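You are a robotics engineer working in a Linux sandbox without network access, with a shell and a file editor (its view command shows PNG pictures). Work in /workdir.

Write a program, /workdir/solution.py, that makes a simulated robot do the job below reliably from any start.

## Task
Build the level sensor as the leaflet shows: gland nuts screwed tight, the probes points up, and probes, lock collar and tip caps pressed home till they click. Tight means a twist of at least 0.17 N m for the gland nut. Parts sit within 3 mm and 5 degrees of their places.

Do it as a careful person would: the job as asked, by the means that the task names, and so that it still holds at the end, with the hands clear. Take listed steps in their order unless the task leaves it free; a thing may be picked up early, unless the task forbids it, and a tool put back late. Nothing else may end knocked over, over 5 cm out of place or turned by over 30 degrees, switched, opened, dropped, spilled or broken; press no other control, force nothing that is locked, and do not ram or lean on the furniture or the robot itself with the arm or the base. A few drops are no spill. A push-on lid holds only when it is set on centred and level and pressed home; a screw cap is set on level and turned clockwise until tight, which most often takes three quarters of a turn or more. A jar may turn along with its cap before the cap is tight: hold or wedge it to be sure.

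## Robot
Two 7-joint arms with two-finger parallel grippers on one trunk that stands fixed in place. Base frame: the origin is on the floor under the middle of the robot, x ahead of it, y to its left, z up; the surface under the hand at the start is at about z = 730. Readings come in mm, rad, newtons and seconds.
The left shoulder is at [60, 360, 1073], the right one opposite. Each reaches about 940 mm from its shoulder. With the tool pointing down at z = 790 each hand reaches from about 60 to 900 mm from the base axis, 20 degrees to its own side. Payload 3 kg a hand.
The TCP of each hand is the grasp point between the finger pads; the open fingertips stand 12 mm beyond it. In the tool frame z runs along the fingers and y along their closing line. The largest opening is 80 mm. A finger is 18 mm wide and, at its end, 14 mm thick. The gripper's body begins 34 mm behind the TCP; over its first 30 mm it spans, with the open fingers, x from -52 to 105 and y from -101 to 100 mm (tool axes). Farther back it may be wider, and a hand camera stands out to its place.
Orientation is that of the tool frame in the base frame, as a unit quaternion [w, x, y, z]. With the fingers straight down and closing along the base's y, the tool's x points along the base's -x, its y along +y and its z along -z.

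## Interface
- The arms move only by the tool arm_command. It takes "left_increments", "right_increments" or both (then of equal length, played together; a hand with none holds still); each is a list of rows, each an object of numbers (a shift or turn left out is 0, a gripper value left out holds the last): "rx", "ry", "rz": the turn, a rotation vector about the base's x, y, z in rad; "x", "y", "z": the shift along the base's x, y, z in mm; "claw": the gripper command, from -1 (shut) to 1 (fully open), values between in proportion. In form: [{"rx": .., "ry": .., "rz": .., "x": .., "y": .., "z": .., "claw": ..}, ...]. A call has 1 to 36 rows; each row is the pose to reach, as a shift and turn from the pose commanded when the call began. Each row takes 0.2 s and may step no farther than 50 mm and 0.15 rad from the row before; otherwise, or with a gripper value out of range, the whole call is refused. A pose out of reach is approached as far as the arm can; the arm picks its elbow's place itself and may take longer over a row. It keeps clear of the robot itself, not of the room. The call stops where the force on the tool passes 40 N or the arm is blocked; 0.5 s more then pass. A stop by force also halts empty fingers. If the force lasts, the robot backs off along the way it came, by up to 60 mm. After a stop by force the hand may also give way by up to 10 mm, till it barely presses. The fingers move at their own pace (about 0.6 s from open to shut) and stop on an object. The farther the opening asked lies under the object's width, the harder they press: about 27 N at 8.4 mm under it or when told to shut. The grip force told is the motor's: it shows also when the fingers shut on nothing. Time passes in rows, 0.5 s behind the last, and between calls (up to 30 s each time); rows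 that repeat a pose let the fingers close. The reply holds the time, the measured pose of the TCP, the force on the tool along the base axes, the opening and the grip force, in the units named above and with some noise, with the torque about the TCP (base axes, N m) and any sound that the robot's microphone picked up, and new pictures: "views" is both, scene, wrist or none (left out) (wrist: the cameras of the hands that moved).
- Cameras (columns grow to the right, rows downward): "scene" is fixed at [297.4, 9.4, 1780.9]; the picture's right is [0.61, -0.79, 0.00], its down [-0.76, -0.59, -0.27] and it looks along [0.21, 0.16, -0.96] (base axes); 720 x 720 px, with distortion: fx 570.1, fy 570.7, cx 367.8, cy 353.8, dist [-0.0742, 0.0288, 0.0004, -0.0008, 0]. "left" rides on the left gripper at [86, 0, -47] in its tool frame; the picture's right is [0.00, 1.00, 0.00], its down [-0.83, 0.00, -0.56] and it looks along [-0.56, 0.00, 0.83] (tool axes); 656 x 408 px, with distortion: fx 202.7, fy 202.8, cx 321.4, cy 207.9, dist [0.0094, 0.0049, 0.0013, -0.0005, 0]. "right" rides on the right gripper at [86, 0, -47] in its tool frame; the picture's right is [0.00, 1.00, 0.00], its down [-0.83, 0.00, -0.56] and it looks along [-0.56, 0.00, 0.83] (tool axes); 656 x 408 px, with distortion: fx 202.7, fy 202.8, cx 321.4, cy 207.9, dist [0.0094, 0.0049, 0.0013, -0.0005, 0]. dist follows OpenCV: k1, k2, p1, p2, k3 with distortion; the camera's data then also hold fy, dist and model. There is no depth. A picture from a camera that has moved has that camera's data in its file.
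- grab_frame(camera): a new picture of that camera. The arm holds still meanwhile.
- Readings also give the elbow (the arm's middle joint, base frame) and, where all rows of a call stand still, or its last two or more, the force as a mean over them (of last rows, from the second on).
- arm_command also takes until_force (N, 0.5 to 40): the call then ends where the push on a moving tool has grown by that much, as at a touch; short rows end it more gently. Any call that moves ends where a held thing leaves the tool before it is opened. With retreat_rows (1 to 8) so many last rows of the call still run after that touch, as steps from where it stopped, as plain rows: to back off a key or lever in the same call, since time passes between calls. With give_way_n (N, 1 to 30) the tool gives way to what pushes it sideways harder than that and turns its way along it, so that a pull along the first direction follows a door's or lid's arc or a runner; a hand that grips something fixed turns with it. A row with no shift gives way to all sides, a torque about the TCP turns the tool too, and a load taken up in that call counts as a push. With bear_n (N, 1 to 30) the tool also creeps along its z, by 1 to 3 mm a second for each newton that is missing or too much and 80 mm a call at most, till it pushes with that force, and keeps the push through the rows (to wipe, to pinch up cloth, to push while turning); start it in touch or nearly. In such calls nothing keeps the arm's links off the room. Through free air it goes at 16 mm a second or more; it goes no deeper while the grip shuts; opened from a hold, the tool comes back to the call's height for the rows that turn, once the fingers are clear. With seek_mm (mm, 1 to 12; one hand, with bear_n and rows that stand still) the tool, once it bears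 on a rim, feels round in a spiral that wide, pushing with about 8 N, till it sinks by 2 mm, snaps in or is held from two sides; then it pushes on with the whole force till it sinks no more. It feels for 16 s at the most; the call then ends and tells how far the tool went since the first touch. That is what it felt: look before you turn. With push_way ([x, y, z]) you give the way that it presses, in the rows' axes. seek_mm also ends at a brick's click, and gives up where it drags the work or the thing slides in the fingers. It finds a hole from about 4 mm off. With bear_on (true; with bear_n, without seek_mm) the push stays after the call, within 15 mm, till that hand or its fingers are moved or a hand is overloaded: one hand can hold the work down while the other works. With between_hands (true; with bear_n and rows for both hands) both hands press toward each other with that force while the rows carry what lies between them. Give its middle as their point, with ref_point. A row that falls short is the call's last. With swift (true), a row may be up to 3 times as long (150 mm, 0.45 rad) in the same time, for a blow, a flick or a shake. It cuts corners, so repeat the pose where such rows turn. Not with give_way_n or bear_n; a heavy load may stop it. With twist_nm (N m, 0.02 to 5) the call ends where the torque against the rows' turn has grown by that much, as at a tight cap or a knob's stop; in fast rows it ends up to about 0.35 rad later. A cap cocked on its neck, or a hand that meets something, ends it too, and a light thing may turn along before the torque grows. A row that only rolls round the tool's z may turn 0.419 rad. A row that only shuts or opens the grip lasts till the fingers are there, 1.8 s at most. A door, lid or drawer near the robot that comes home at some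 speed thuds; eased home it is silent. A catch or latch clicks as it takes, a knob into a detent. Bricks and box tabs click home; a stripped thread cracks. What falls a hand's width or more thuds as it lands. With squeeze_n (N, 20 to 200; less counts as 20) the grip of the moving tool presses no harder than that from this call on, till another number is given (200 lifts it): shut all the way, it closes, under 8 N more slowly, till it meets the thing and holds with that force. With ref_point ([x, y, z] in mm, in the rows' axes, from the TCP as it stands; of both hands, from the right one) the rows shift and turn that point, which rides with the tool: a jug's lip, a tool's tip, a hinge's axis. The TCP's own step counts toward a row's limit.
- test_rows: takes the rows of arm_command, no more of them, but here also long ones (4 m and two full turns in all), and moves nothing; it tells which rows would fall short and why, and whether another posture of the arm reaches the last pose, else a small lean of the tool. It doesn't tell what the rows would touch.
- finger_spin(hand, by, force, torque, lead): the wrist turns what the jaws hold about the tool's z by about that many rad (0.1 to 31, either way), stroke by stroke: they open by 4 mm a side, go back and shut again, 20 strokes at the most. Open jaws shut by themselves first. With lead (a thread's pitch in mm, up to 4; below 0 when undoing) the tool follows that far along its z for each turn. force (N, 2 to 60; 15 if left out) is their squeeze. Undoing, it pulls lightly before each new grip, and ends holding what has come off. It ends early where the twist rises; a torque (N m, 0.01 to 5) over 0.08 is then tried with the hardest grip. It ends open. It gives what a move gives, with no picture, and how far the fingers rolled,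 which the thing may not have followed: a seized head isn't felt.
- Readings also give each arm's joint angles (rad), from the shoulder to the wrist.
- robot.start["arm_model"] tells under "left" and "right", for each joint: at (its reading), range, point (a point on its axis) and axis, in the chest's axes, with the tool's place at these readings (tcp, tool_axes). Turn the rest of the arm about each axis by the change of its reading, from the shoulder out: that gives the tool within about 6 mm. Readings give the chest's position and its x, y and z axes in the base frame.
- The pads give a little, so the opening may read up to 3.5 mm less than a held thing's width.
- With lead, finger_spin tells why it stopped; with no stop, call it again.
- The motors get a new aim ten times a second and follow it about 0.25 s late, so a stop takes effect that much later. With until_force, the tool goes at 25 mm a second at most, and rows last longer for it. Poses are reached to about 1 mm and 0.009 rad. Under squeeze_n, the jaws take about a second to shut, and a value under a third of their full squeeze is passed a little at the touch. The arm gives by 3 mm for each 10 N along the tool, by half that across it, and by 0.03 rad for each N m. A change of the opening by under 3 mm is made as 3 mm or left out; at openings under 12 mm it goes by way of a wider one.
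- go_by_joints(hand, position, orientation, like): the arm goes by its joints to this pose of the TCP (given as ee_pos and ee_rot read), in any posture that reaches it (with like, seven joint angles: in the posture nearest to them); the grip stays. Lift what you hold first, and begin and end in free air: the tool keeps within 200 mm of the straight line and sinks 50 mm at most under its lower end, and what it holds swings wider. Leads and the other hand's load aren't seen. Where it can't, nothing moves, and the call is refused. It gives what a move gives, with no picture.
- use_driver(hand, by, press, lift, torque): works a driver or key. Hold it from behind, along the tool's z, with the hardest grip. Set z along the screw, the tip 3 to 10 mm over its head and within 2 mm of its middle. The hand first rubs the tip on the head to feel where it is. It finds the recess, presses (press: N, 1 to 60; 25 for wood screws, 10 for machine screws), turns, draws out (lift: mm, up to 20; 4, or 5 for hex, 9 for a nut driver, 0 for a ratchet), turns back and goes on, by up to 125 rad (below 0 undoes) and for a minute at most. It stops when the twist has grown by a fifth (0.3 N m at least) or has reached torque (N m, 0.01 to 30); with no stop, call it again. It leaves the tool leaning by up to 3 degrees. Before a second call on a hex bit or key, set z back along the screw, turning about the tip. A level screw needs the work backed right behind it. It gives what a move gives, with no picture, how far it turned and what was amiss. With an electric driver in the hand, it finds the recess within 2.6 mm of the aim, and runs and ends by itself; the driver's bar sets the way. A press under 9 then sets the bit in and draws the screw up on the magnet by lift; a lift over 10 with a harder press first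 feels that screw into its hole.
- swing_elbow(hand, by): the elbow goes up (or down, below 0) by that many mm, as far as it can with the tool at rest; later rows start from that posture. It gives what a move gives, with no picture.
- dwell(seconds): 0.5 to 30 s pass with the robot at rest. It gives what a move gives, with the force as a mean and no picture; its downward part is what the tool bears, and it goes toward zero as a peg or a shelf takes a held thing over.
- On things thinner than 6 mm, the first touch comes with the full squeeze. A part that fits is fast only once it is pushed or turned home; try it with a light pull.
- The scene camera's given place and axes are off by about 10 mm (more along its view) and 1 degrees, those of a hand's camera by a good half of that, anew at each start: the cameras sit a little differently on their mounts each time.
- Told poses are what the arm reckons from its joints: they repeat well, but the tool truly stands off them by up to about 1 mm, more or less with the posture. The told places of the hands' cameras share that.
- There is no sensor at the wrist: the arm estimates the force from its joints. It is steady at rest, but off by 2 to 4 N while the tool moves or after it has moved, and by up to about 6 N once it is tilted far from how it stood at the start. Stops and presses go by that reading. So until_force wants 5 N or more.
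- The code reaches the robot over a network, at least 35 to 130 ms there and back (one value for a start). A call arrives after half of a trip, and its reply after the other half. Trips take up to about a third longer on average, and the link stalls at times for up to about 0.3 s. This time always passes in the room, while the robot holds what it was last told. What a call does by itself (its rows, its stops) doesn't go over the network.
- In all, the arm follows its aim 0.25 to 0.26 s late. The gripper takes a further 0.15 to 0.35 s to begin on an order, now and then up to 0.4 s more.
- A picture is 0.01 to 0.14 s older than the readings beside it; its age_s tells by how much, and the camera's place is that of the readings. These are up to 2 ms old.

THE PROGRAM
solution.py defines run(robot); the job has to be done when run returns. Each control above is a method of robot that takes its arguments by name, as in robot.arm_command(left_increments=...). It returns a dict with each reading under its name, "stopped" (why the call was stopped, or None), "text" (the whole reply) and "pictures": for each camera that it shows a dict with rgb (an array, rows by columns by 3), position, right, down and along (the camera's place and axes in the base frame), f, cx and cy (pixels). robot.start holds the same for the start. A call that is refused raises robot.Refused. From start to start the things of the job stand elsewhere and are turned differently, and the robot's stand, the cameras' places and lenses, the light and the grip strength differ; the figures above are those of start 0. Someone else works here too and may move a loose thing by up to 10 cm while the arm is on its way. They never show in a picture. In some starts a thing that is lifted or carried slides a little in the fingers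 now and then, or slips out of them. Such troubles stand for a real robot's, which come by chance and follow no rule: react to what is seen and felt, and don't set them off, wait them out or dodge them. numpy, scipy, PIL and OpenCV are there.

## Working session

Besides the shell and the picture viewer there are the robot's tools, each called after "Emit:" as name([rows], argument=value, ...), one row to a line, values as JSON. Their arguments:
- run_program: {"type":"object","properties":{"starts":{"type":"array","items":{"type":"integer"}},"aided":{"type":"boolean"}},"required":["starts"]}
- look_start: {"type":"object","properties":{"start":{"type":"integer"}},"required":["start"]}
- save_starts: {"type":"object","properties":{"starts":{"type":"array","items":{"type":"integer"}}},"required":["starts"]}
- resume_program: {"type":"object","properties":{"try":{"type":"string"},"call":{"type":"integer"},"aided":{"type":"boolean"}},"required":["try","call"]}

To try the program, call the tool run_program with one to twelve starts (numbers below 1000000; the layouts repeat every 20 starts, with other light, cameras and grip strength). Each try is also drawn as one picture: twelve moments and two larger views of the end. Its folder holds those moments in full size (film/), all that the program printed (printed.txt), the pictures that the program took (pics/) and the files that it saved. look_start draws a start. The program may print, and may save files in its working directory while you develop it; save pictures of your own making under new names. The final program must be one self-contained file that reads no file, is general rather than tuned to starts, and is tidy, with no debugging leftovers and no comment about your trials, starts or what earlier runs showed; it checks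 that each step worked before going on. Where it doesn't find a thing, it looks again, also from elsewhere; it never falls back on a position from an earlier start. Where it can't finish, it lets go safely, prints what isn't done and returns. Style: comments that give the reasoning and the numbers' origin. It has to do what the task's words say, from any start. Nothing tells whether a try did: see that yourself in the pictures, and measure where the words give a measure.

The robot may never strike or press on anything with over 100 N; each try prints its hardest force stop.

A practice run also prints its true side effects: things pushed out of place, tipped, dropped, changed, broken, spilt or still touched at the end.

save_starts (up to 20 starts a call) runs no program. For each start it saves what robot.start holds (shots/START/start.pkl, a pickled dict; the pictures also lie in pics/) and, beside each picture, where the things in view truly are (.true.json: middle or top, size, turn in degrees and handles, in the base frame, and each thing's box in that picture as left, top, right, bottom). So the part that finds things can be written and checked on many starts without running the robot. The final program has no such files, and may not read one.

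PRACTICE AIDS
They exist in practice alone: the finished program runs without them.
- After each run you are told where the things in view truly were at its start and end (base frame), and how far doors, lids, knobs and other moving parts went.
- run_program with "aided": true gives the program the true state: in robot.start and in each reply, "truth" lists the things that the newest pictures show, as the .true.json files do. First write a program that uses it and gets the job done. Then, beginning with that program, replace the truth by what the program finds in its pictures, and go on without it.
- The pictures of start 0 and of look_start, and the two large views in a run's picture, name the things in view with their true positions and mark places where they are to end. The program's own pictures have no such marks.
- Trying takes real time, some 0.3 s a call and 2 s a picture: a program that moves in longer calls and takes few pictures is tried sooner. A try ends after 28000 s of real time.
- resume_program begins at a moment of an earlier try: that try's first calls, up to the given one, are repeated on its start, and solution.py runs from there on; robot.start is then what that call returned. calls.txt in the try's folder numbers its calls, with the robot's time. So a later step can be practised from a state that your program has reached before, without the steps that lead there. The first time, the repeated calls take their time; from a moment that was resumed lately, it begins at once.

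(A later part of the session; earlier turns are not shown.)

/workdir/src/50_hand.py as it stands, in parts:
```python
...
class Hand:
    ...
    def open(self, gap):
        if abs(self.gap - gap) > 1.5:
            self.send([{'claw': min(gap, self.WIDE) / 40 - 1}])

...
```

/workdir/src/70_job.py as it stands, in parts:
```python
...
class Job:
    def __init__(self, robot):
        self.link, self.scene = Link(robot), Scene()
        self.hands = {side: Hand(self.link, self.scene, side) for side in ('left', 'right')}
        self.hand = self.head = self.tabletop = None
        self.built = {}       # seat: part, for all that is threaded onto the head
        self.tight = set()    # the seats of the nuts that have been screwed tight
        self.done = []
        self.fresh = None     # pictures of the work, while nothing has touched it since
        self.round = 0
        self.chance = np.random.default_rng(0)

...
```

```bash
cd /workdir && cat tmp/build.py tmp/devtail.py tmp/dev.py
```

```text
import glob,sys
s=''.join(open(f).read() for f in sorted(glob.glob('/workdir/src/*.py')))
if len(sys.argv)>1: s+=open('/workdir/tmp/devtail.py').read()+'_LIMIT = %s\n'%sys.argv[1]
open('/workdir/solution.py','w').write(s); compile(s,'s','exec'); print(len(s.split('\n')),'lines')


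# ======== DEV ========
import pickle as _pk, time as _tm, traceback as _tb
np.set_printoptions(suppress=True, precision=1, linewidth=200)
_LOG = open('log.txt', 'w'); _ST = dict(n=0, pic=0, job=None, truth=[])
def _log(*a):
    j = _ST['job']
    print('%6.1f #%d' % (j.link.reading['time_s'] if j else 0, _ST['n']), *a, file=_LOG, flush=True)
def _P(p): return '%s %s t%.0f' % (p.shape.name, p.middle, tilt_of(p.pose))
def _T(p):
    key = p.shape.name.split()[-1]
    c = [t for t in _ST['truth'] if key in t['name']]
    if not c: return ''
    t = min(c, key=lambda t: np.linalg.norm(p.middle - t['centre']))
    return 'err %s truetilt %s' % (p.middle - t['centre'], t['tilt'])
class _Robot:
    def __init__(s, r): s._r = r; s.start = r.start; s.Refused = r.Refused
    def __getattr__(s, name):
        def f(**k):
            _ST['n'] += 1
            r = getattr(s._r, name)(**k)
            if name == 'grab_frame': _ST['truth'] = r.get('truth') or []
            elif name == 'test_rows':
                if 'fall short' in r['text']: _log('   test:', r['text'][:170])
            elif r['stopped'] or r.get('heard') or name == 'finger_spin':
                h = 'left' if 'left_increments' in k else 'right'
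                _log('   ', name, k.get('until_force', ''), r[h + '_ee_pos'], r[h + '_ft_force'], r[h + '_finger_gap'], str(r['stopped'])[:150], r.get('heard', ''), r.get('fingers rolled', ''))
            return r
        return f
def _wrap(cls, name, after=None, before=None):
    old = getattr(cls, name)
    def new(self, *a, **k):
        if before: before(self, *a, **k)
        try: r = old(self, *a, **k)
        except Mishap as m:
            if not getattr(m, 'told', 0): m.told = 1; _log('MISHAP in', name, m)
            raise
        if after: after(self, r, *a, **k)
        return r
    setattr(cls, name, new)
def _look(self):
    r = self.link.robot.grab_frame(camera=self.side); p = r['pictures'][self.side]; _ST['pic'] += 1
    j = _ST['job']
    _pk.dump(dict(picture=p, tool=self.tool, gap=self.gap, side=self.side, gain=self.lens.gain, mount=self.lens.mount, truth=r.get('truth'),
                  parts=[(q.shape.name, q.pose) for q in j.scene.boards + j.scene.parts], load=self.load and (self.load.shape.name, self.load.pose)), open('v%03d.pkl' % _ST['pic'], 'wb'))
    s = self.stance; _log('  look v%03d' % _ST['pic'], self.side, s.place, '%.0f %.0f' % (s.yaw, s.lean))
    return View(p, self.lens, self.tool, self.gap)
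Hand.look = _look
_wrap(Job, 'survey', lambda s, r: _log('SURVEY', [h.lens.mount for h in s.hands.values()], *['\n     ' + _P(p) for p in s.scene.parts if p.shape.small or p.shape in (HEAD, LEAFLET)]))
_wrap(Job, 'build_in', lambda s, r, seat: r and _log('DONE', seat), lambda s, seat: _log('==', seat, 'round', s.round))
_wrap(Job, 'site_head', None, lambda s: _log('== site', s.round))
_wrap(Scene, 'best', lambda s, r, *a, **k: _log('  best %.2f' % r.score, _P(r.part), _T(r.part)))
_wrap(Job, 'track', lambda s, r, v: _log('  track', r, s.head.foot, '%.1f' % bearing(s.head.pose[:, 0]), [carry(inverse(s.head.pose), carry(p.pose, (0, 0, 199))) for p in s.built.values() if p.shape is PROBE]))
_wrap(Job, 'found_in', lambda s, r, seat, v: _log('  found_in', r and (carry(inverse(s.head.pose), r.foot) - (seat.stud * PITCH, 0, seat.foot), 't%.1f' % tilt_of(r.pose), _T(r)), 'clicks', s.link.clicks))
_wrap(Hand, 'take', lambda s, r, p, w: _log('  take', _P(p), 'gap', s.gap, 'stance', s.stance.place, '%.0f %.0f' % s.stance[1:], 'grip', s.grip[:3, 3]))
def _before_regard(s, v): _ST['grip'] = s.hand.grip; _ST['fits'] = []
def _after_regard(s, r, v):
    f = _ST.pop('fits')
    _log('  regard steady %.2f slid %.2f' % (f[0].score, max(x.score for x in f[1:])), 'dfoot', s.hand.grip[:3, 3] - _ST['grip'][:3, 3], 'dlean %.1f' % (carrying(s.hand.grip, np.eye(4), 0).lean - carrying(_ST['grip'], np.eye(4), 0).lean), _T(s.hand.load))
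_wrap(Job, 'regard', _after_regard, _before_regard)
def _after_fit(s, r, part, views, *a, **k):
    if 'fits' in _ST: _ST['fits'].append(r)
    else:
        who = _tb.extract_stack(limit=3)[0].name
        if who in ('pick', 'track', 'find_leaflet'): _log('    fit(%s) %.2f' % (who, r.score), part.shape.name, 'd', r.part.middle - part.middle)
_wrap(Scene, 'fit', _after_fit)
for _n in ('pick', 'offer', 'set_down', 'lay', 'click', 'screw', 'search', 'find_work'): _wrap(Job, _n, None, (lambda n: lambda s, *a: _log(' ', n))(_n))
_wrap(Hand, 'release', lambda s, r: _log('  release', s.stance.place, '%.0f %.0f' % s.stance[1:]))
_init = Job.__init__
def _new_init(s, r): _init(s, r); _ST['job'] = s
Job.__init__ = _new_init
_run = run
def run(robot):
    global SEATS
    SEATS = SEATS[:_LIMIT]
    try: _run(_Robot(robot))
    except Exception:
        _log(_tb.format_exc()); raise
import glob,json,pickle,sys,time
from PIL import Image
import os
for _f in sorted(glob.glob('/workdir/src/*.py')): exec(compile(open(_f).read(),_f,'exec'))
np.set_printoptions(suppress=True,precision=2,linewidth=170)
DIRS=sorted(glob.glob('/workdir/runs/011_*'))
def toolof(r,h):
    q=r[h+'_ee_rot']; return pose_of(r[h+'_ee_pos'],Rotation.from_quat([*q[1:],q[0]]).as_matrix())
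def load(f,lens,h):
    d=pickle.load(open(f,'rb')); return View(d[0],lens,toolof(d[1],h),d[1][h+'_finger_gap'])
def lensof(f): return Lens(pickle.load(open(f,'rb'))[0])
def draw(v,pieces,size=400,pad=10,img=None,box=None):
    allp=np.vstack(pieces);lo=np.maximum(allp.min(0)-pad,0).astype(int);hi=np.minimum(allp.max(0)+pad,[655,407]).astype(int)
    if box is not None: lo,hi=np.array(box[:2]),np.array(box[2:])
    if (hi<=lo+2).any(): return np.zeros((10,10,3),np.uint8)
    sc=size/max(hi-lo); src=v.rgb if img is None else img
    if src.ndim==2: src=np.dstack([src*255.]*3)
    im=cv2.resize(src[lo[1]:hi[1],lo[0]:hi[0]].astype(np.float32),None,fx=sc,fy=sc,interpolation=cv2.INTER_CUBIC).clip(0,255).astype(np.uint8)
    for p in pieces:
        h=cv2.convexHull((((np.clip(p,-2000,2000)-lo+.5)*sc-.5)*16).astype(np.int32));cv2.polylines(im,[h],True,(255,0,255),1,cv2.LINE_AA,4)
    return np.ascontiguousarray(im[::-1,::-1])
def label(im,t): cv2.putText(im,str(t),(2,11),0,.4,(0,255,255),1); return im
def sheet(ims,cols,f='a.png'):
    ims=[np.dstack([(i*255).clip(0,255).astype(np.uint8)]*3) if i.ndim==2 else i for i in ims]
    H=max(i.shape[0] for i in ims);W=max(i.shape[1] for i in ims)
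    ims=[np.pad(i,((0,H-i.shape[0]),(0,W-i.shape[1]),(0,0))) for i in ims]
    while len(ims)%cols: ims.append(np.zeros_like(ims[0]))
    Image.fromarray(np.vstack([np.hstack(ims[i:i+cols]) for i in range(0,len(ims),cols)])).save('/workdir/tmp/'+f)
def truth(d,n): return [t for t in json.load(open(d+'/truth.json')) if n in t['name']]
```

```bash
cd /workdir && python - <<'E'
import re
p='src/70_job.py'; s=open(p).read()
s=s.replace("""        self.done = []
        self.fresh""","""        self.done = []
        self.rooms = []       # the clearances round the work, with a tight and a wide margin
        self.fresh""")
open(p,'w').write(s)
E
python tmp/build.py 3
```

```text
1573 lines
```

Emit:
run_program(starts=[0,21,28,37], aided=true)

```text
start 0: the program ran to its end; ended at 562 s after 278 calls; force stops 0; side effects: none; picture: runs/012_start0/film.png
truly, at the start (base frame, mm): sensor head middle [614.0, 273.0, 762.0], turned -13.0 degrees; flange gasket middle [491.0, 619.0, 753.0], turned -92.0 degrees; mounting plate middle [563.0, 616.0, 753.0], turned -92.0 degrees; yellow sleeve middle [645.0, -40.0, 800.0], turned -90.0 degrees; red sleeve middle [645.0, -95.0, 800.0], turned -90.0 degrees; green sleeve middle [645.0, 15.0, 800.0], turned -90.0 degrees; spacer bar middle [575.0, 35.0, 755.0], turned -90.0 degrees; gland nut middle [528.0, 70.0, 748.0], turned 132.0 degrees; ground probe middle [641.0, 699.0, 842.0], turned -92.0 degrees; tip cap middle [483.0, -65.0, 750.0], turned -90.0 degrees; gland nut middle [728.0, 63.0, 739.0], turned -113.0 degrees; ground probe middle [639.0, 649.0, 842.0], turned -92.0 degrees; tip cap middle [473.0, -143.0, 736.0], turned -89.0 degrees; gland nut middle [702.0, -39.0, 742.0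], turned -87.0 degrees; ground probe middle [637.0, 599.0, 842.0], turned -92.0 degrees; tip cap middle [612.0, -118.0, 745.0], turned 35.0 degrees
truly, at the end (base frame, mm): sensor head middle [470.0, 187.0, 762.0], turned -3.0 degrees; flange gasket middle [460.0, 186.0, 776.0], turned 177.0 degrees; mounting plate middle [460.0, 186.0, 780.0], turned 177.0 degrees; yellow sleeve middle [645.0, -40.0, 800.0], turned -90.0 degrees; red sleeve middle [645.0, -95.0, 800.0], turned -90.0 degrees; green sleeve middle [645.0, 15.0, 800.0], turned -90.0 degrees; spacer bar middle [575.0, 35.0, 755.0], turned -90.0 degrees; gland nut middle [506.0, 185.0, 792.0], turned 46.0 degrees; ground probe middle [641.0, 699.0, 842.0], turned -92.0 degrees; tip cap middle [483.0, -65.0, 750.0], turned -90.0 degrees; gland nut middle [728.0, 63.0, 739.0], turned -113.0 degrees; ground probe middle [639.0, 649.0, 842.0], turned -92.0 degrees; tip cap middle [473.0, -143.0, 736.0], turned -89.0 degrees; gland nut middle [702.0, -39.0, 742.0], turned -87.0 degrees; ground probe middle [637.0, 599.0, 842.0], turned -92.0 degrees; tip cap middle [613.0, -116.0, 745.0], turned 46.0 degrees
The level sensor is built.

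start 21: the program ran to its end; ended at 384 s after 236 calls; force stops 0; side effects: none; picture: runs/012_start21/film.png
truly, at the start (base frame, mm): sensor head middle [709.0, 312.0, 762.0], turned 134.0 degrees; flange gasket middle [543.0, 615.0, 753.0], turned -90.0 degrees; mounting plate middle [615.0, 615.0, 753.0], turned -90.0 degrees; yellow sleeve middle [695.0, -40.0, 800.0], turned -90.0 degrees; red sleeve middle [695.0, -95.0, 800.0], turned -90.0 degrees; green sleeve middle [695.0, 15.0, 800.0], turned -90.0 degrees; spacer bar middle [625.0, 35.0, 755.0], turned -90.0 degrees; gland nut middle [478.0, 83.0, 748.0], turned 16.0 degrees; ground probe middle [689.0, 700.0, 842.0], turned -90.0 degrees; tip cap middle [576.0, -28.0, 745.0], turned 7.0 degrees; gland nut middle [714.0, 60.0, 748.0], turned 98.0 degrees; ground probe middle [689.0, 650.0, 842.0], turned -90.0 degrees; tip cap middle [731.0, -141.0, 736.0], turned -96.0 degrees; gland nut middle [639.0, -145.0, 742.0], turned -180.0 degrees; ground probe middle [689.0, 600.0, 842.0], turned -90.0 degrees; tip cap middle [452.0, -82.0, 736.0], turned 124.0 degrees
truly, at the end (base frame, mm): sensor head middle [505.0, 189.0, 762.0], turned -180.0 degrees; mounting plate middle [514.0, 188.0, 780.0], turned 0.0 degrees; yellow sleeve middle [695.0, -40.0, 800.0], turned -90.0 degrees; red sleeve middle [695.0, -95.0, 800.0], turned -90.0 degrees; green sleeve middle [695.0, 15.0, 800.0], turned -90.0 degrees; spacer bar middle [625.0, 35.0, 755.0], turned -90.0 degrees; gland nut middle [468.0, 188.0, 792.0], turned 3.0 degrees; ground probe middle [690.0, 700.0, 842.0], turned -90.0 degrees; tip cap middle [579.0, -27.0, 745.0], turned 24.0 degrees; gland nut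 middle [714.0, 60.0, 748.0], turned 98.0 degrees; ground probe middle [690.0, 650.0, 842.0], turned -90.0 degrees; tip cap middle [731.0, -141.0, 736.0], turned -96.0 degrees; gland nut middle [639.0, -145.0, 742.0], turned -180.0 degrees; ground probe middle [690.0, 601.0, 842.0], turned -90.0 degrees; tip cap middle [452.0, -82.0, 736.0], turned 124.0 degrees; lock collar middle [542.0, -58.0, 744.0], turned 3.0 degrees
The level sensor is built.

start 28: the program crashed; ended at 457 s after 293 calls; force stops 0; side effects: lp nut1 is still touched; picture: runs/012_start28/film.png
truly, at the start (base frame, mm): sensor head middle [704.0, 289.0, 762.0], turned -144.0 degrees; flange gasket middle [593.0, 565.0, 753.0], turned -90.0 degrees; mounting plate middle [665.0, 565.0, 753.0], turned -90.0 degrees; yellow sleeve middle [745.0, -90.0, 800.0], turned -90.0 degrees; red sleeve middle [745.0, -145.0, 800.0], turned -90.0 degrees; green sleeve middle [745.0, -35.0, 800.0], turned -90.0 degrees; spacer bar middle [675.0, -15.0, 755.0], turned -90.0 degrees; gland nut middle [562.0, 82.0, 743.0], turned 33.0 degrees; ground probe middle [739.0, 650.0, 842.0], turned -90.0 degrees; tip cap middle [557.0, -82.0, 745.0], turned -140.0 degrees; gland nut middle [623.0, 94.0, 739.0], turned -60.0 degrees; ground probe middle [739.0, 600.0, 842.0], turned -90.0 degrees; tip cap middle [628.0, -37.0, 745.0], turned 119.0 degrees; gland nut middle [514.0, -45.0, 743.0], turned -162.0 degrees; ground probe middle [739.0, 550.0, 842.0], turned -90.0 degrees; tip cap middle [806.0, -52.0, 736.0], turned 6.0 degrees
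truly, at the end (base frame, mm): sensor head middle [552.0, 170.0, 762.0], turned 180.0 degrees; mounting plate middle [562.0, 170.0, 780.0], turned 179.0 degrees; yellow sleeve middle [745.0, -90.0, 800.0], turned -90.0 degrees; red sleeve middle [745.0, -145.0, 800.0], turned -90.0 degrees; green sleeve middle [745.0, -35.0, 800.0], turned -90.0 degrees; spacer bar middle [675.0, -15.0, 755.0], turned -90.0 degrees; gland nut middle [516.0, 170.0, 792.0], turned 13.0 degrees; ground probe middle [740.0, 650.0, 842.0], turned -90.0 degrees; tip cap middle [557.0, -82.0, 745.0], turned -140.0 degrees; gland nut middle [623.0, 94.0, 739.0], turned -60.0 degrees; ground probe middle [740.0, 600.0, 842.0], turned -90.0 degrees; tip cap middle [628.0, -37.0, 745.0], turned 119.0 degrees; gland nut middle [514.0, -45.0, 743.0], turned -162.0 degrees; ground probe middle [740.0, 550.0, 842.0], turned -90.0 degrees; tip cap middle [806.0, -52.0, 736.0], turned 6.0 degrees; lock collar middle [697.0, -114.0, 744.0], turned -131.0 degrees
Trying again: the gland nut is no longer where it was.
Traceback (most recent call last):
  File "solution.py", line 1569, in run
    try: _run(_Robot(robot))
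         ~~~~^^^^^^^^^^^^^^^
  File "solution.py", line 1489, in run
    job.done = list(itertools.takewhile(lambda seat: job.persist(job.build_in, seat), SEATS))
               ~~~~^^^^^^^^^^^^^^^^^^^^^^^^^^^^^^^^^^^^^^^^^^^^^^^^^^^^^^^^^^^^^^^^^^^^^^^^^^
  File "solution.py", line 1489, in <lambda>
    job.done = list(itertools.takewhile(lambda seat: job.persist(job.build_in, seat), SEATS))
                                                     ~~~~~~~~~~~^^^^^^^^^^^^^^^^^^^^
  File "solution.py", line 1028, in persist
    if step(*arguments):
       ~~~~^^^^^^^^^^^^
  File "solution.py", line 1527, in new
    try: r = old(self, *a, **k)
             ~~~^^^^^^^^^^^^^^^
  File "solution.py", line 1398, in build_in
    {'lay': self.lay, 'screw': self.screw, 'click': self.click}[seat.fastening](seat)
    ~~~~~~~~~~~~~~~~~~~~~~~~~~~~~~~~~~~~~~~~~~~~~~~~~~~~~~~~~~~~~~~~~~~~~~~~~~~^^^^^^
  File "solution.py", line 1527, in new
    try: r = old(self, *a, **k)
             ~~~^^^^^^^^^^^^^^^
  File "solution.py", line 1456, in screw
    hand, nut = self.hand, self.built[seat]
                           ~~~~~~~~~~^^^^^^
KeyError: Seat(shape=<<run_path>.Shape object at 0x7fcee3b83e10>, side='right', stud=1, foot=53, mouth=64, fastening='screw')

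start 37: the program crashed; ended at 509 s after 356 calls; force stops 0; side effects: lp nut2 is still touched; picture: runs/012_start37/film.png
truly, at the start (base frame, mm): sensor head middle [608.0, 250.0, 762.0], turned -146.0 degrees; flange gasket middle [548.0, 575.0, 753.0], turned -95.0 degrees; mounting plate middle [620.0, 569.0, 753.0], turned -95.0 degrees; yellow sleeve middle [695.0, -90.0, 800.0], turned -90.0 degrees; red sleeve middle [695.0, -145.0, 800.0], turned -90.0 degrees; green sleeve middle [695.0, -35.0, 800.0], turned -90.0 degrees; spacer bar middle [625.0, -15.0, 755.0], turned -90.0 degrees; gland nut middle [783.0, 42.0, 739.0], turned -159.0 degrees; ground probe middle [702.0, 646.0, 842.0], turned -95.0 degrees; tip cap middle [533.0, -115.0, 750.0], turned -90.0 degrees; gland nut middle [464.0, 4.0, 743.0], turned 21.0 degrees; ground probe middle [697.0, 596.0, 842.0], turned -95.0 degrees; tip cap middle [654.0, -197.0, 736.0], turned -110.0 degrees; gland nut middle [756.0, -69.0, 742.0], turned -96.0 degrees; ground probe middle [693.0, 547.0, 842.0], turned -95.0 degrees; tip cap middle [481.0, -74.0, 745.0], turned 100.0 degrees
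truly, at the end (base frame, mm): sensor head middle [499.0, 140.0, 762.0], turned -180.0 degrees; mounting plate middle [508.0, 140.0, 780.0], turned -180.0 degrees; yellow sleeve middle [695.0, -90.0, 800.0], turned -90.0 degrees; red sleeve middle [695.0, -145.0, 800.0], turned -90.0 degrees; green sleeve middle [695.0, -35.0, 800.0], turned -90.0 degrees; spacer bar middle [625.0, -15.0, 755.0], turned -90.0 degrees; gland nut middle [783.0, 42.0, 739.0], turned -159.0 degrees; ground probe middle [702.0, 646.0, 842.0], turned -95.0 degrees; tip cap middle [533.0, -115.0, 750.0], turned -90.0 degrees; gland nut middle [463.0, 140.0, 792.0], turned -154.0 degrees; ground probe middle [697.0, 596.0, 842.0], turned -95.0 degrees; tip cap middle [654.0, -197.0, 736.0], turned -110.0 degrees; gland nut middle [756.0, -69.0, 742.0], turned -96.0 degrees; ground probe middle [693.0, 547.0, 842.0], turned -95.0 degrees; tip cap middle [482.0, -72.0, 745.0], turned 67.0 degrees; lock collar middle [606.0, -85.0, 744.0], turned 87.0 degrees
Traceback (most recent call last):
  File "solution.py", line 1569, in run
    try: _run(_Robot(robot))
         ~~~~^^^^^^^^^^^^^^^
  File "solution.py", line 1489, in run
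    job.done = list(itertools.takewhile(lambda seat: job.persist(job.build_in, seat), SEATS))
               ~~~~^^^^^^^^^^^^^^^^^^^^^^^^^^^^^^^^^^^^^^^^^^^^^^^^^^^^^^^^^^^^^^^^^^^^^^^^^^
  File "solution.py", line 1489, in <lambda>
    job.done = list(itertools.takewhile(lambda seat: job.persist(job.build_in, seat), SEATS))
                                                     ~~~~~~~~~~~^^^^^^^^^^^^^^^^^^^^
  File "solution.py", line 1028, in persist
    if step(*arguments):
       ~~~~^^^^^^^^^^^^
  File "solution.py", line 1527, in new
    try: r = old(self, *a, **k)
             ~~~^^^^^^^^^^^^^^^
  File "solution.py", line 1398, in build_in
    {'lay': self.lay, 'screw': self.screw, 'click': self.click}[seat.fastening](seat)
    ~~~~~~~~~~~~~~~~~~~~~~~~~~~~~~~~~~~~~~~~~~~~~~~~~~~~~~~~~~~~~~~~~~~~~~~~~~~^^^^^^
  File "solution.py", line 1527, in new
    try: r = old(self, *a, **k)
             ~~~^^^^^^^^^^^^^^^
  File "solution.py", line 1456, in screw
    hand, nut = self.hand, self.built[seat]
                           ~~~~~~~~~~^^^^^^
KeyError: Seat(shape=<<run_path>.Shape object at 0x7f7236b27e10>, side='right', stud=1, foot=53, mouth=64, fastening='screw')
```

```bash
cd /workdir && cut -c1-230 runs/012_start0/log.txt
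```

```text
   2.1 #3   look v001 left [ 399.9  419.9 1110.1] -0 -0
   4.2 #6   look v002 right [ 399.9 -130.5 1110.1] 0 -0
   4.2 #6     fit(find_leaflet) 0.51 leaflet d [11.6 17.7  0. ]
   9.0 #11   look v003 right [539.1  -4.8 909.3] 0 0
  11.9 #14   look v004 right [555.2 -24.1 909.8] 75 -0
  14.9 #17   look v005 right [577.8 -15.  909.6] 150 -0
  18.0 #20   look v006 right [573.9   8.6 909.5] 225 0
  18.0 #20   best 0.65 gland nut [702.2 -39.2 741.6] t90 err [ 0.2 -0.2 -0.4] truetilt 90
  18.0 #20   best 0.77 gland nut [728.2  62.4 738.7] t0 err [ 0.2 -0.6 -0.3] truetilt 0
  18.0 #20   best 0.81 gland nut [527.9  70.2 747.8] t0 err [-0.1  0.2 -0.2] truetilt 0
  18.0 #20   best 0.51 gland nut [726.3  61.7 741.1] t90 err [-1.7 -1.3  2.1] truetilt 0
  18.0 #20   best 0.13 gland nut [ 347.5 -183.5  743.4] t36 err [-180.5 -253.5   -4.6] truetilt 0
  18.0 #20   best 0.04 gland nut [ 342.2 -145.1  739.5] t0 err [-185.8 -215.1   -8.5] truetilt 0
  18.0 #20   best 0.07 gland nut [ 342.4 -201.6  742.2] t90 err [-185.6 -271.6   -5.8] truetilt 0
  18.0 #20   best 0.75 lock collar [513.5 -67.9 744.2] t0 
  18.0 #20   best 0.81 tip cap [ 611.5 -118.1  745. ] t90 err [-0.5 -0.1  0. ] truetilt 90
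  18.0 #20   best 0.63 tip cap [ 472.4 -143.5  736. ] t90 err [-0.6 -0.5 -0. ] truetilt 88
  18.0 #20   best 0.11 tip cap [ 326.8 -242.   731.1] t49 err [-146.2  -99.    -4.9] truetilt 88
  18.0 #20   best 0.23 tip cap [ 343.3 -250.7  735.9] t90 err [-129.7 -107.7   -0.1] truetilt 88
  18.0 #20   best 0.73 tip cap [482.8 -64.9 750.2] t0 err [-0.2  0.1  0.2] truetilt 0
  18.0 #20   best 0.16 tip cap [342.  132.5 735.2] t90 err [-141.   197.5  -14.8] truetilt 0
  18.0 #20   best 0.07 tip cap [ 313.1 -196.9  736.1] t90 err [-159.9  -53.9    0.1] truetilt 88
  33.0 #25   look v007 left [534.3 620.9 910.4] -0 -0
  36.2 #28   look v008 left [537.4 551.6 909.1] 75 0
  43.1 #32   look v009 left [537.5 687.8 937.4] -75 0
  48.8 #37   look v010 left [571.7 630.4 920.2] -150 0
  48.8 #37     fit(find_leaflet) 0.79 leaflet d [10.4  9.7  0. ]
  48.8 #37   best 0.11 sensor head [565.5 286.6 753.7] t12 err [-48.5  13.6  -8.3] truetilt 0
  48.8 #37   best 0.16 sensor head [575.8 321.8 751.4] t4 err [-38.2  48.8 -10.6] truetilt 0
  48.8 #37   best 0.61 sensor head [603.6 273.  753.2] t1 err [-10.4   0.   -8.8] truetilt 0
  48.8 #37 SURVEY [array([-0.8, -2.6, -0.5,  0.4, -0.4,  0. ]), array([ 1.5, -2. , -9.2,  0. , -0.2, -0.1])] 
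     leaflet [814.4 329.7 861.7] t0 
     gland nut [527.9  70.2 747.8] t0 
     gland nut [728.2  62.4 738.7] t0 
     gland nut [702.2 -39.2 741.6] t90 
     lock collar [513.5 -67.9 744.2] t0 
     tip cap [ 611.5 -118.1  745. ] t90 
     tip cap [482.8 -64.9 750.2] t0 
     tip cap [ 472.4 -143.5  736. ] t90 
     sensor head [603.6 273.  753.2] t1
  48.8 #37 == site 0
  55.2 #41   look v011 left [581.9 260.6 850.1] -150 -0
  58.2 #44   look v012 left [609.3 248.  851.4] -75 0
  58.2 #44     fit(track) 0.48 sensor head d [0.8 1.3 0. ]
  58.2 #44   track True [604.2 273.8 731.7] 166.8 []
  58.2 #44   pick
  62.3 #48   look v013 left [604.6 274.8 790.7] -13 0
  62.3 #48     fit(pick) 0.37 sensor head d [-0.6 -1.1  0. ]
  68.8 #53   take sensor head [603.8 273.2 753.2] t1 gap 75.9 stance [603.9 273.  769.9] -13 0 grip [ 0.2 -0.2 38.2]
  71.5 #57     arm_command 7 [461.0, 189.8, 770.1] [-0.7, 0.3, -9.1] 75.9 stopped in row 4 (left hand): the force on the tool changed by as much as was asked; the commanded pose now lies on the row's line, as far along as th  
  74.1 #58   release [461.2 189.6 770.3] -0 -0
  74.1 #58 == site 1
  76.4 #62   look v014 left [486.4 189.6 848.8] 0 -0
  79.6 #65   look v015 left [467.4 166.2 848.7] -75 0
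  79.6 #65     fit(track) 0.76 sensor head d [ 0.  -0.5  0. ]
  79.6 #65   track True [461.  189.2 730. ] -0.5 []
  79.6 #65 == gasket round 0
  83.0 #68   look v016 left [497.9 592.9 823. ] -75 0
  86.2 #71   look v017 left [516.9 617.2 823.8] 0 -0
  86.2 #71   best 0.82 gasket [491.7 617.8 752.7] t1 err [ 0.7 -1.2 -0.3] truetilt 0
  86.2 #71   pick
  90.9 #75   look v018 left [491.3 617.4 781.6] 88 0
  90.9 #75     fit(pick) 0.77 gasket d [0.5 0.  0. ]
  97.5 #80   take gasket [492.5 617.8 752.7] t0 gap 39.6 stance [492.5 618.2 760. ] 88 0 grip [0.4 0.  9.3]
  97.5 #80   offer
 102.5 #84   look v019 left [461.1 109.3 830.5] -0 -0
 102.5 #84   regard steady 0.76 slid 0.76 dfoot [-0.4 -0.4 -0.4] dlean 0.1 err [ 0.1 -1.2 -0.3] truetilt 0
 102.5 #84     fit(track) 0.66 sensor head d [-0.4 -0.7  0. ]
 102.5 #84   track True [460.6 188.5 730. ] -0.5 []
 110.2 #90   lay
 112.2 #92   release [460.7 188.1 786.7] -0 -0
 112.2 #92 == gasket round 1
 115.5 #97   look v020 left [485.7 188.7 849. ] -0 0
 118.4 #100   look v021 left [466.7 164.5 848.1] -75 0
 118.4 #100     fit(track) 0.78 sensor head d [0.  0.7 0. ]
 118.4 #100   track True [460.6 189.2 730. ] -0.5 []
 118.4 #100   found_in (array([-0.4, -0.9,  0.3]), 't2.0', 'err [-0.8 -1.8  0.3] truetilt 0') clicks 0
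 118.4 #100 DONE gasket
 118.4 #100 == mounting plate round 0
 122.0 #103   look v022 left [543.7 619.6 839.6] -15 -0
 129.1 #108   look v023 left [562.9 544.8 839.7] -90 -0
 129.1 #108   best 0.66 mounting plate [564.3 615.2 755.3] t6 err [ 1.3 -0.8  2.3] truetilt 0
 129.1 #108   pick
 136.1 #114   look v024 left [562.8 555.9 784.1] -93 -0
 136.1 #114     fit(pick) 0.36 mounting plate d [-0.4 -0.4  0. ]
 140.2 #117   take mounting plate [563.8 614.8 755.3] t0 gap 49.9 stance [561.3 555.9 761.9] -92 0 grip [58.9  0.   9.4]
 140.2 #117   set_down
 147.1 #122     arm_command 6 [489.3, 558.9, 765.8] [0.5, 1.1, -0.3] 49.7 stopped in row 7 (left hand): the force on the tool changed by as much as was asked; the commanded pose now lies on the row's line, as far along as th  
 150.8 #123   release [489.5 558.2 765.2] -92 0
 150.8 #123 == mounting plate round 1
 150.8 #123   found_in None clicks 0
 154.4 #128   look v025 left [491.4 592.8 847.2] -90 0
 157.3 #131   look v026 left [516.1 611.5 846.4] -15 -0
 157.3 #131   best 0.68 mounting plate [492.2 618.1 752.7] t0 err [ 0.2 -1.9 -0.3] truetilt 0
 157.3 #131   pick
 162.4 #135   look v027 left [492.2 618.  781.2] 87 -0
 162.4 #135     fit(pick) 0.77 mounting plate d [0.1 0.  0. ]
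 165.5 #137   take mounting plate [492.2 618.1 752.7] t0 gap 49.9 stance [492.2 618.3 758.9] 87 -0 grip [0.2 0.  8.7]
 165.5 #137   offer
 170.5 #141   look v028 left [459.7 109.  829.8] -0 -0
 170.5 #141   regard steady 0.59 slid 0.56 dfoot [-0.6 -0.1  0.3] dlean -0.0 err [-0.9 -1.2 -0.7] truetilt 0
 170.5 #141     fit(track) 0.88 sensor head d [-0.2 -1.3  0. ]
 170.5 #141   track True [460.4 187.9 730. ] -0.8 []
 178.4 #147   lay
 181.1 #149   release [460.3 187.6 786.4] -1 -0
 181.1 #149 == mounting plate round 2
 184.6 #154   look v029 left [486.  187.5 849.1] -0 0
 187.6 #157   look v030 left [467.3 163.7 849.2] -75 0
 187.6 #157     fit(track) 0.70 sensor head d [0.4 0.6 0. ]
 187.6 #157   track True [460.8 188.5 730. ] -0.7 []
 187.6 #157   found_in (array([ 0.1, -1.1,  0.1]), 't4.6', 'err [-0.1 -1.8  0.6] truetilt 0') clicks 0
 187.6 #157   pick
 192.9 #162   look v031 left [461.6 187.  813.9] -1 -0
 192.9 #162     fit(pick) 0.65 mounting plate d [0.  0.2 0. ]
 199.6 #167   take mounting plate [460.9 187.5 780.6] t0 gap 49.9 stance [461.  187.5 791.9] -1 0 grip [ 0.1  0.  13.8]
 199.6 #167   lay
 201.9 #169   release [460.9 187.5 790.9] -1 -0
 201.9 #169 == mounting plate round 3
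 205.0 #174   look v032 left [485.9 188.6 848.8] -0 -0
 207.9 #177   look v033 left [467.6 163.7 848.5] -75 0
 207.9 #177     fit(track) 0.73 sensor head d [-0.1 -0.1  0. ]
 207.9 #177   track True [460.7 188.4 730. ] -0.8 []
 207.9 #177   found_in (array([ 0.2, -1.5,  0.3]), 't4.6', 'err [-0.2 -2.4  0.8] truetilt 0') clicks 0
 207.9 #177   pick
 213.2 #182   look v034 left [460.6 186.1 813.4] -1 -0
 213.2 #182     fit(pick) 0.62 mounting plate d [ 0.4 -0.1  0. ]
 219.8 #187   take mounting plate [461.2 186.1 780.8] t0 gap 49.7 stance [461.5 186.1 791.1] -1 -0 grip [ 0.3  0.  12.8]
 219.8 #187   lay
 222.2 #189   release [461.2 186.  790.1] -1 -0
 222.2 #189 == mounting plate round 4
 225.5 #194   look v035 left [485.7 188.5 848.9] -0 -0
 228.5 #197   look v036 left [467.4 163.9 848.7] -75 0
 228.5 #197     fit(track) 0.69 sensor head d [ 0.1 -1.4  0. ]
 228.5 #197   track True [460.8 186.9 730. ] -0.8 []
 228.5 #197   found_in (array([-0.3, -1.6, -0. ]), 't4.4', 'err [-0.4 -1.9  0.5] truetilt 0') clicks 0
 228.5 #197   pick
 234.7 #202   look v037 left [460.6 185.1 814.1] -181 0
 234.7 #202     fit(pick) 0.70 mounting plate d [0.3 0.5 0. ]
 241.2 #207   take mounting plate [460.9 186.3 780.5] t0 gap 49.9 stance [461.4 186.4 791.7] -181 0 grip [-0.5  0.  13.7]
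 241.2 #207   lay
 243.5 #209   release [461.  186.5 790.4] -181 0
 243.5 #209 == mounting plate round 5
 246.8 #214   look v038 left [436.  186.7 848.7] -180 -0
 249.9 #217   look v039 left [454.2 162.7 848.3] -105 -0
 249.9 #217     fit(track) 0.74 sensor head d [ 0.2 -0.3  0. ]
 249.9 #217   track True [461.  186.6 730. ] -1.0 []
 249.9 #217   found_in (array([ 0.3, -1. , -0.5]), 't1.0', 'err [ 0.3 -1.4  0. ] truetilt 0') clicks 0
 249.9 #217 DONE mounting plate
 249.9 #217 == gland nut at the cable gland round 0
 257.9 #222   look v040 right [485.7 185.9 848.4] 0 0
 260.8 #225   look v041 right [467.5 211.5 848.4] 75 -0
 260.8 #225     fit(track) 0.66 sensor head d [0.4 0.9 0. ]
 260.8 #225   track True [461.4 187.6 730. ] -1.0 []
 264.0 #229   look v042 right [534.1  95.  781.7] 75 -0
 268.0 #233   look v043 right [506.1  82.8 780.6] 150 0
 271.9 #237   look v044 right [510.3  52.8 782.3] 225 -0
 271.9 #237   best 0.67 gland nut [527.9  69.7 748.3] t0 err [-0.1 -0.3  0.3] truetilt 0
 271.9 #237   pick
 279.4 #243   look v045 right [528.1  69.5 779.4] 165 -0
 279.4 #243     fit(pick) 0.56 gland nut d [ 0.1 -0.1  0. ]
 282.5 #245   take gland nut [527.9  69.6 748.3] t0 gap 23.1 stance [527.9  69.6 757.1] 165 -0 grip [ 0.1  0.  17.8]
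 282.5 #245   offer
 288.5 #250   look v046 right [507.5 186.4 824. ] 89 -0
 288.5 #250   regard steady 0.71 slid 0.86 dfoot [-1.9  0.   1. ] dlean -0.6 err [ 0.5  2.4 -0.8] truetilt 0
 288.5 #250     fit(track) 0.72 sensor head d [-0.8  1.1  0. ]
 288.5 #250   track True [460.6 188.7 730. ] -0.8 []
 293.8 #256     arm_command 6 [506.5, 186.3, 807.2] [-0.4, 0.0, 0.1] 23.1 stopped in row 5 (right hand): the force on the tool changed by as much as was asked; the commanded pose now lies on the row's line, as far along as t  
 295.7 #256   screw
 297.7 #258   release [506.8 186.2 806.1] 89 -1
 301.6 #263     finger_spin  [506.6, 186.6, 803.0] [-0.4, 1.5, -0.7] 37.4 None  18.675
 365.9 #264     finger_spin  [506.3, 185.3, 802.3] [-0.8, -0.3, -0.8] 36.3 None  15.533
 431.1 #265     finger_spin  [505.6, 187.6, 803.9] [-0.7, -1.2, -1.0] 37.2 None  15.708
 498.6 #266     finger_spin  [506.2, 184.9, 804.2] [1.0, -1.0, 0.5] 36.5 the twist at the wrist rose to the torque asked for  8.063
 549.2 #266 == gland nut at the cable gland round 1
 553.1 #271   look v047 right [485.2 189.3 858.9] -0 -0
 556.3 #274   look v048 right [467.3 212.7 859.5] 75 0
 556.3 #274     fit(track) 0.77 sensor head d [ 0.4 -1.8  0. ]
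 556.3 #274   track True [461.  186.9 730. ] -2.7 []
 556.3 #274   found_in (array([-0.6,  0.2,  0.3]), 't0.4', 'err [ 0.3 -0.   0.3] truetilt 0') clicks 0
 556.3 #274 DONE gland nut at the cable gland
```

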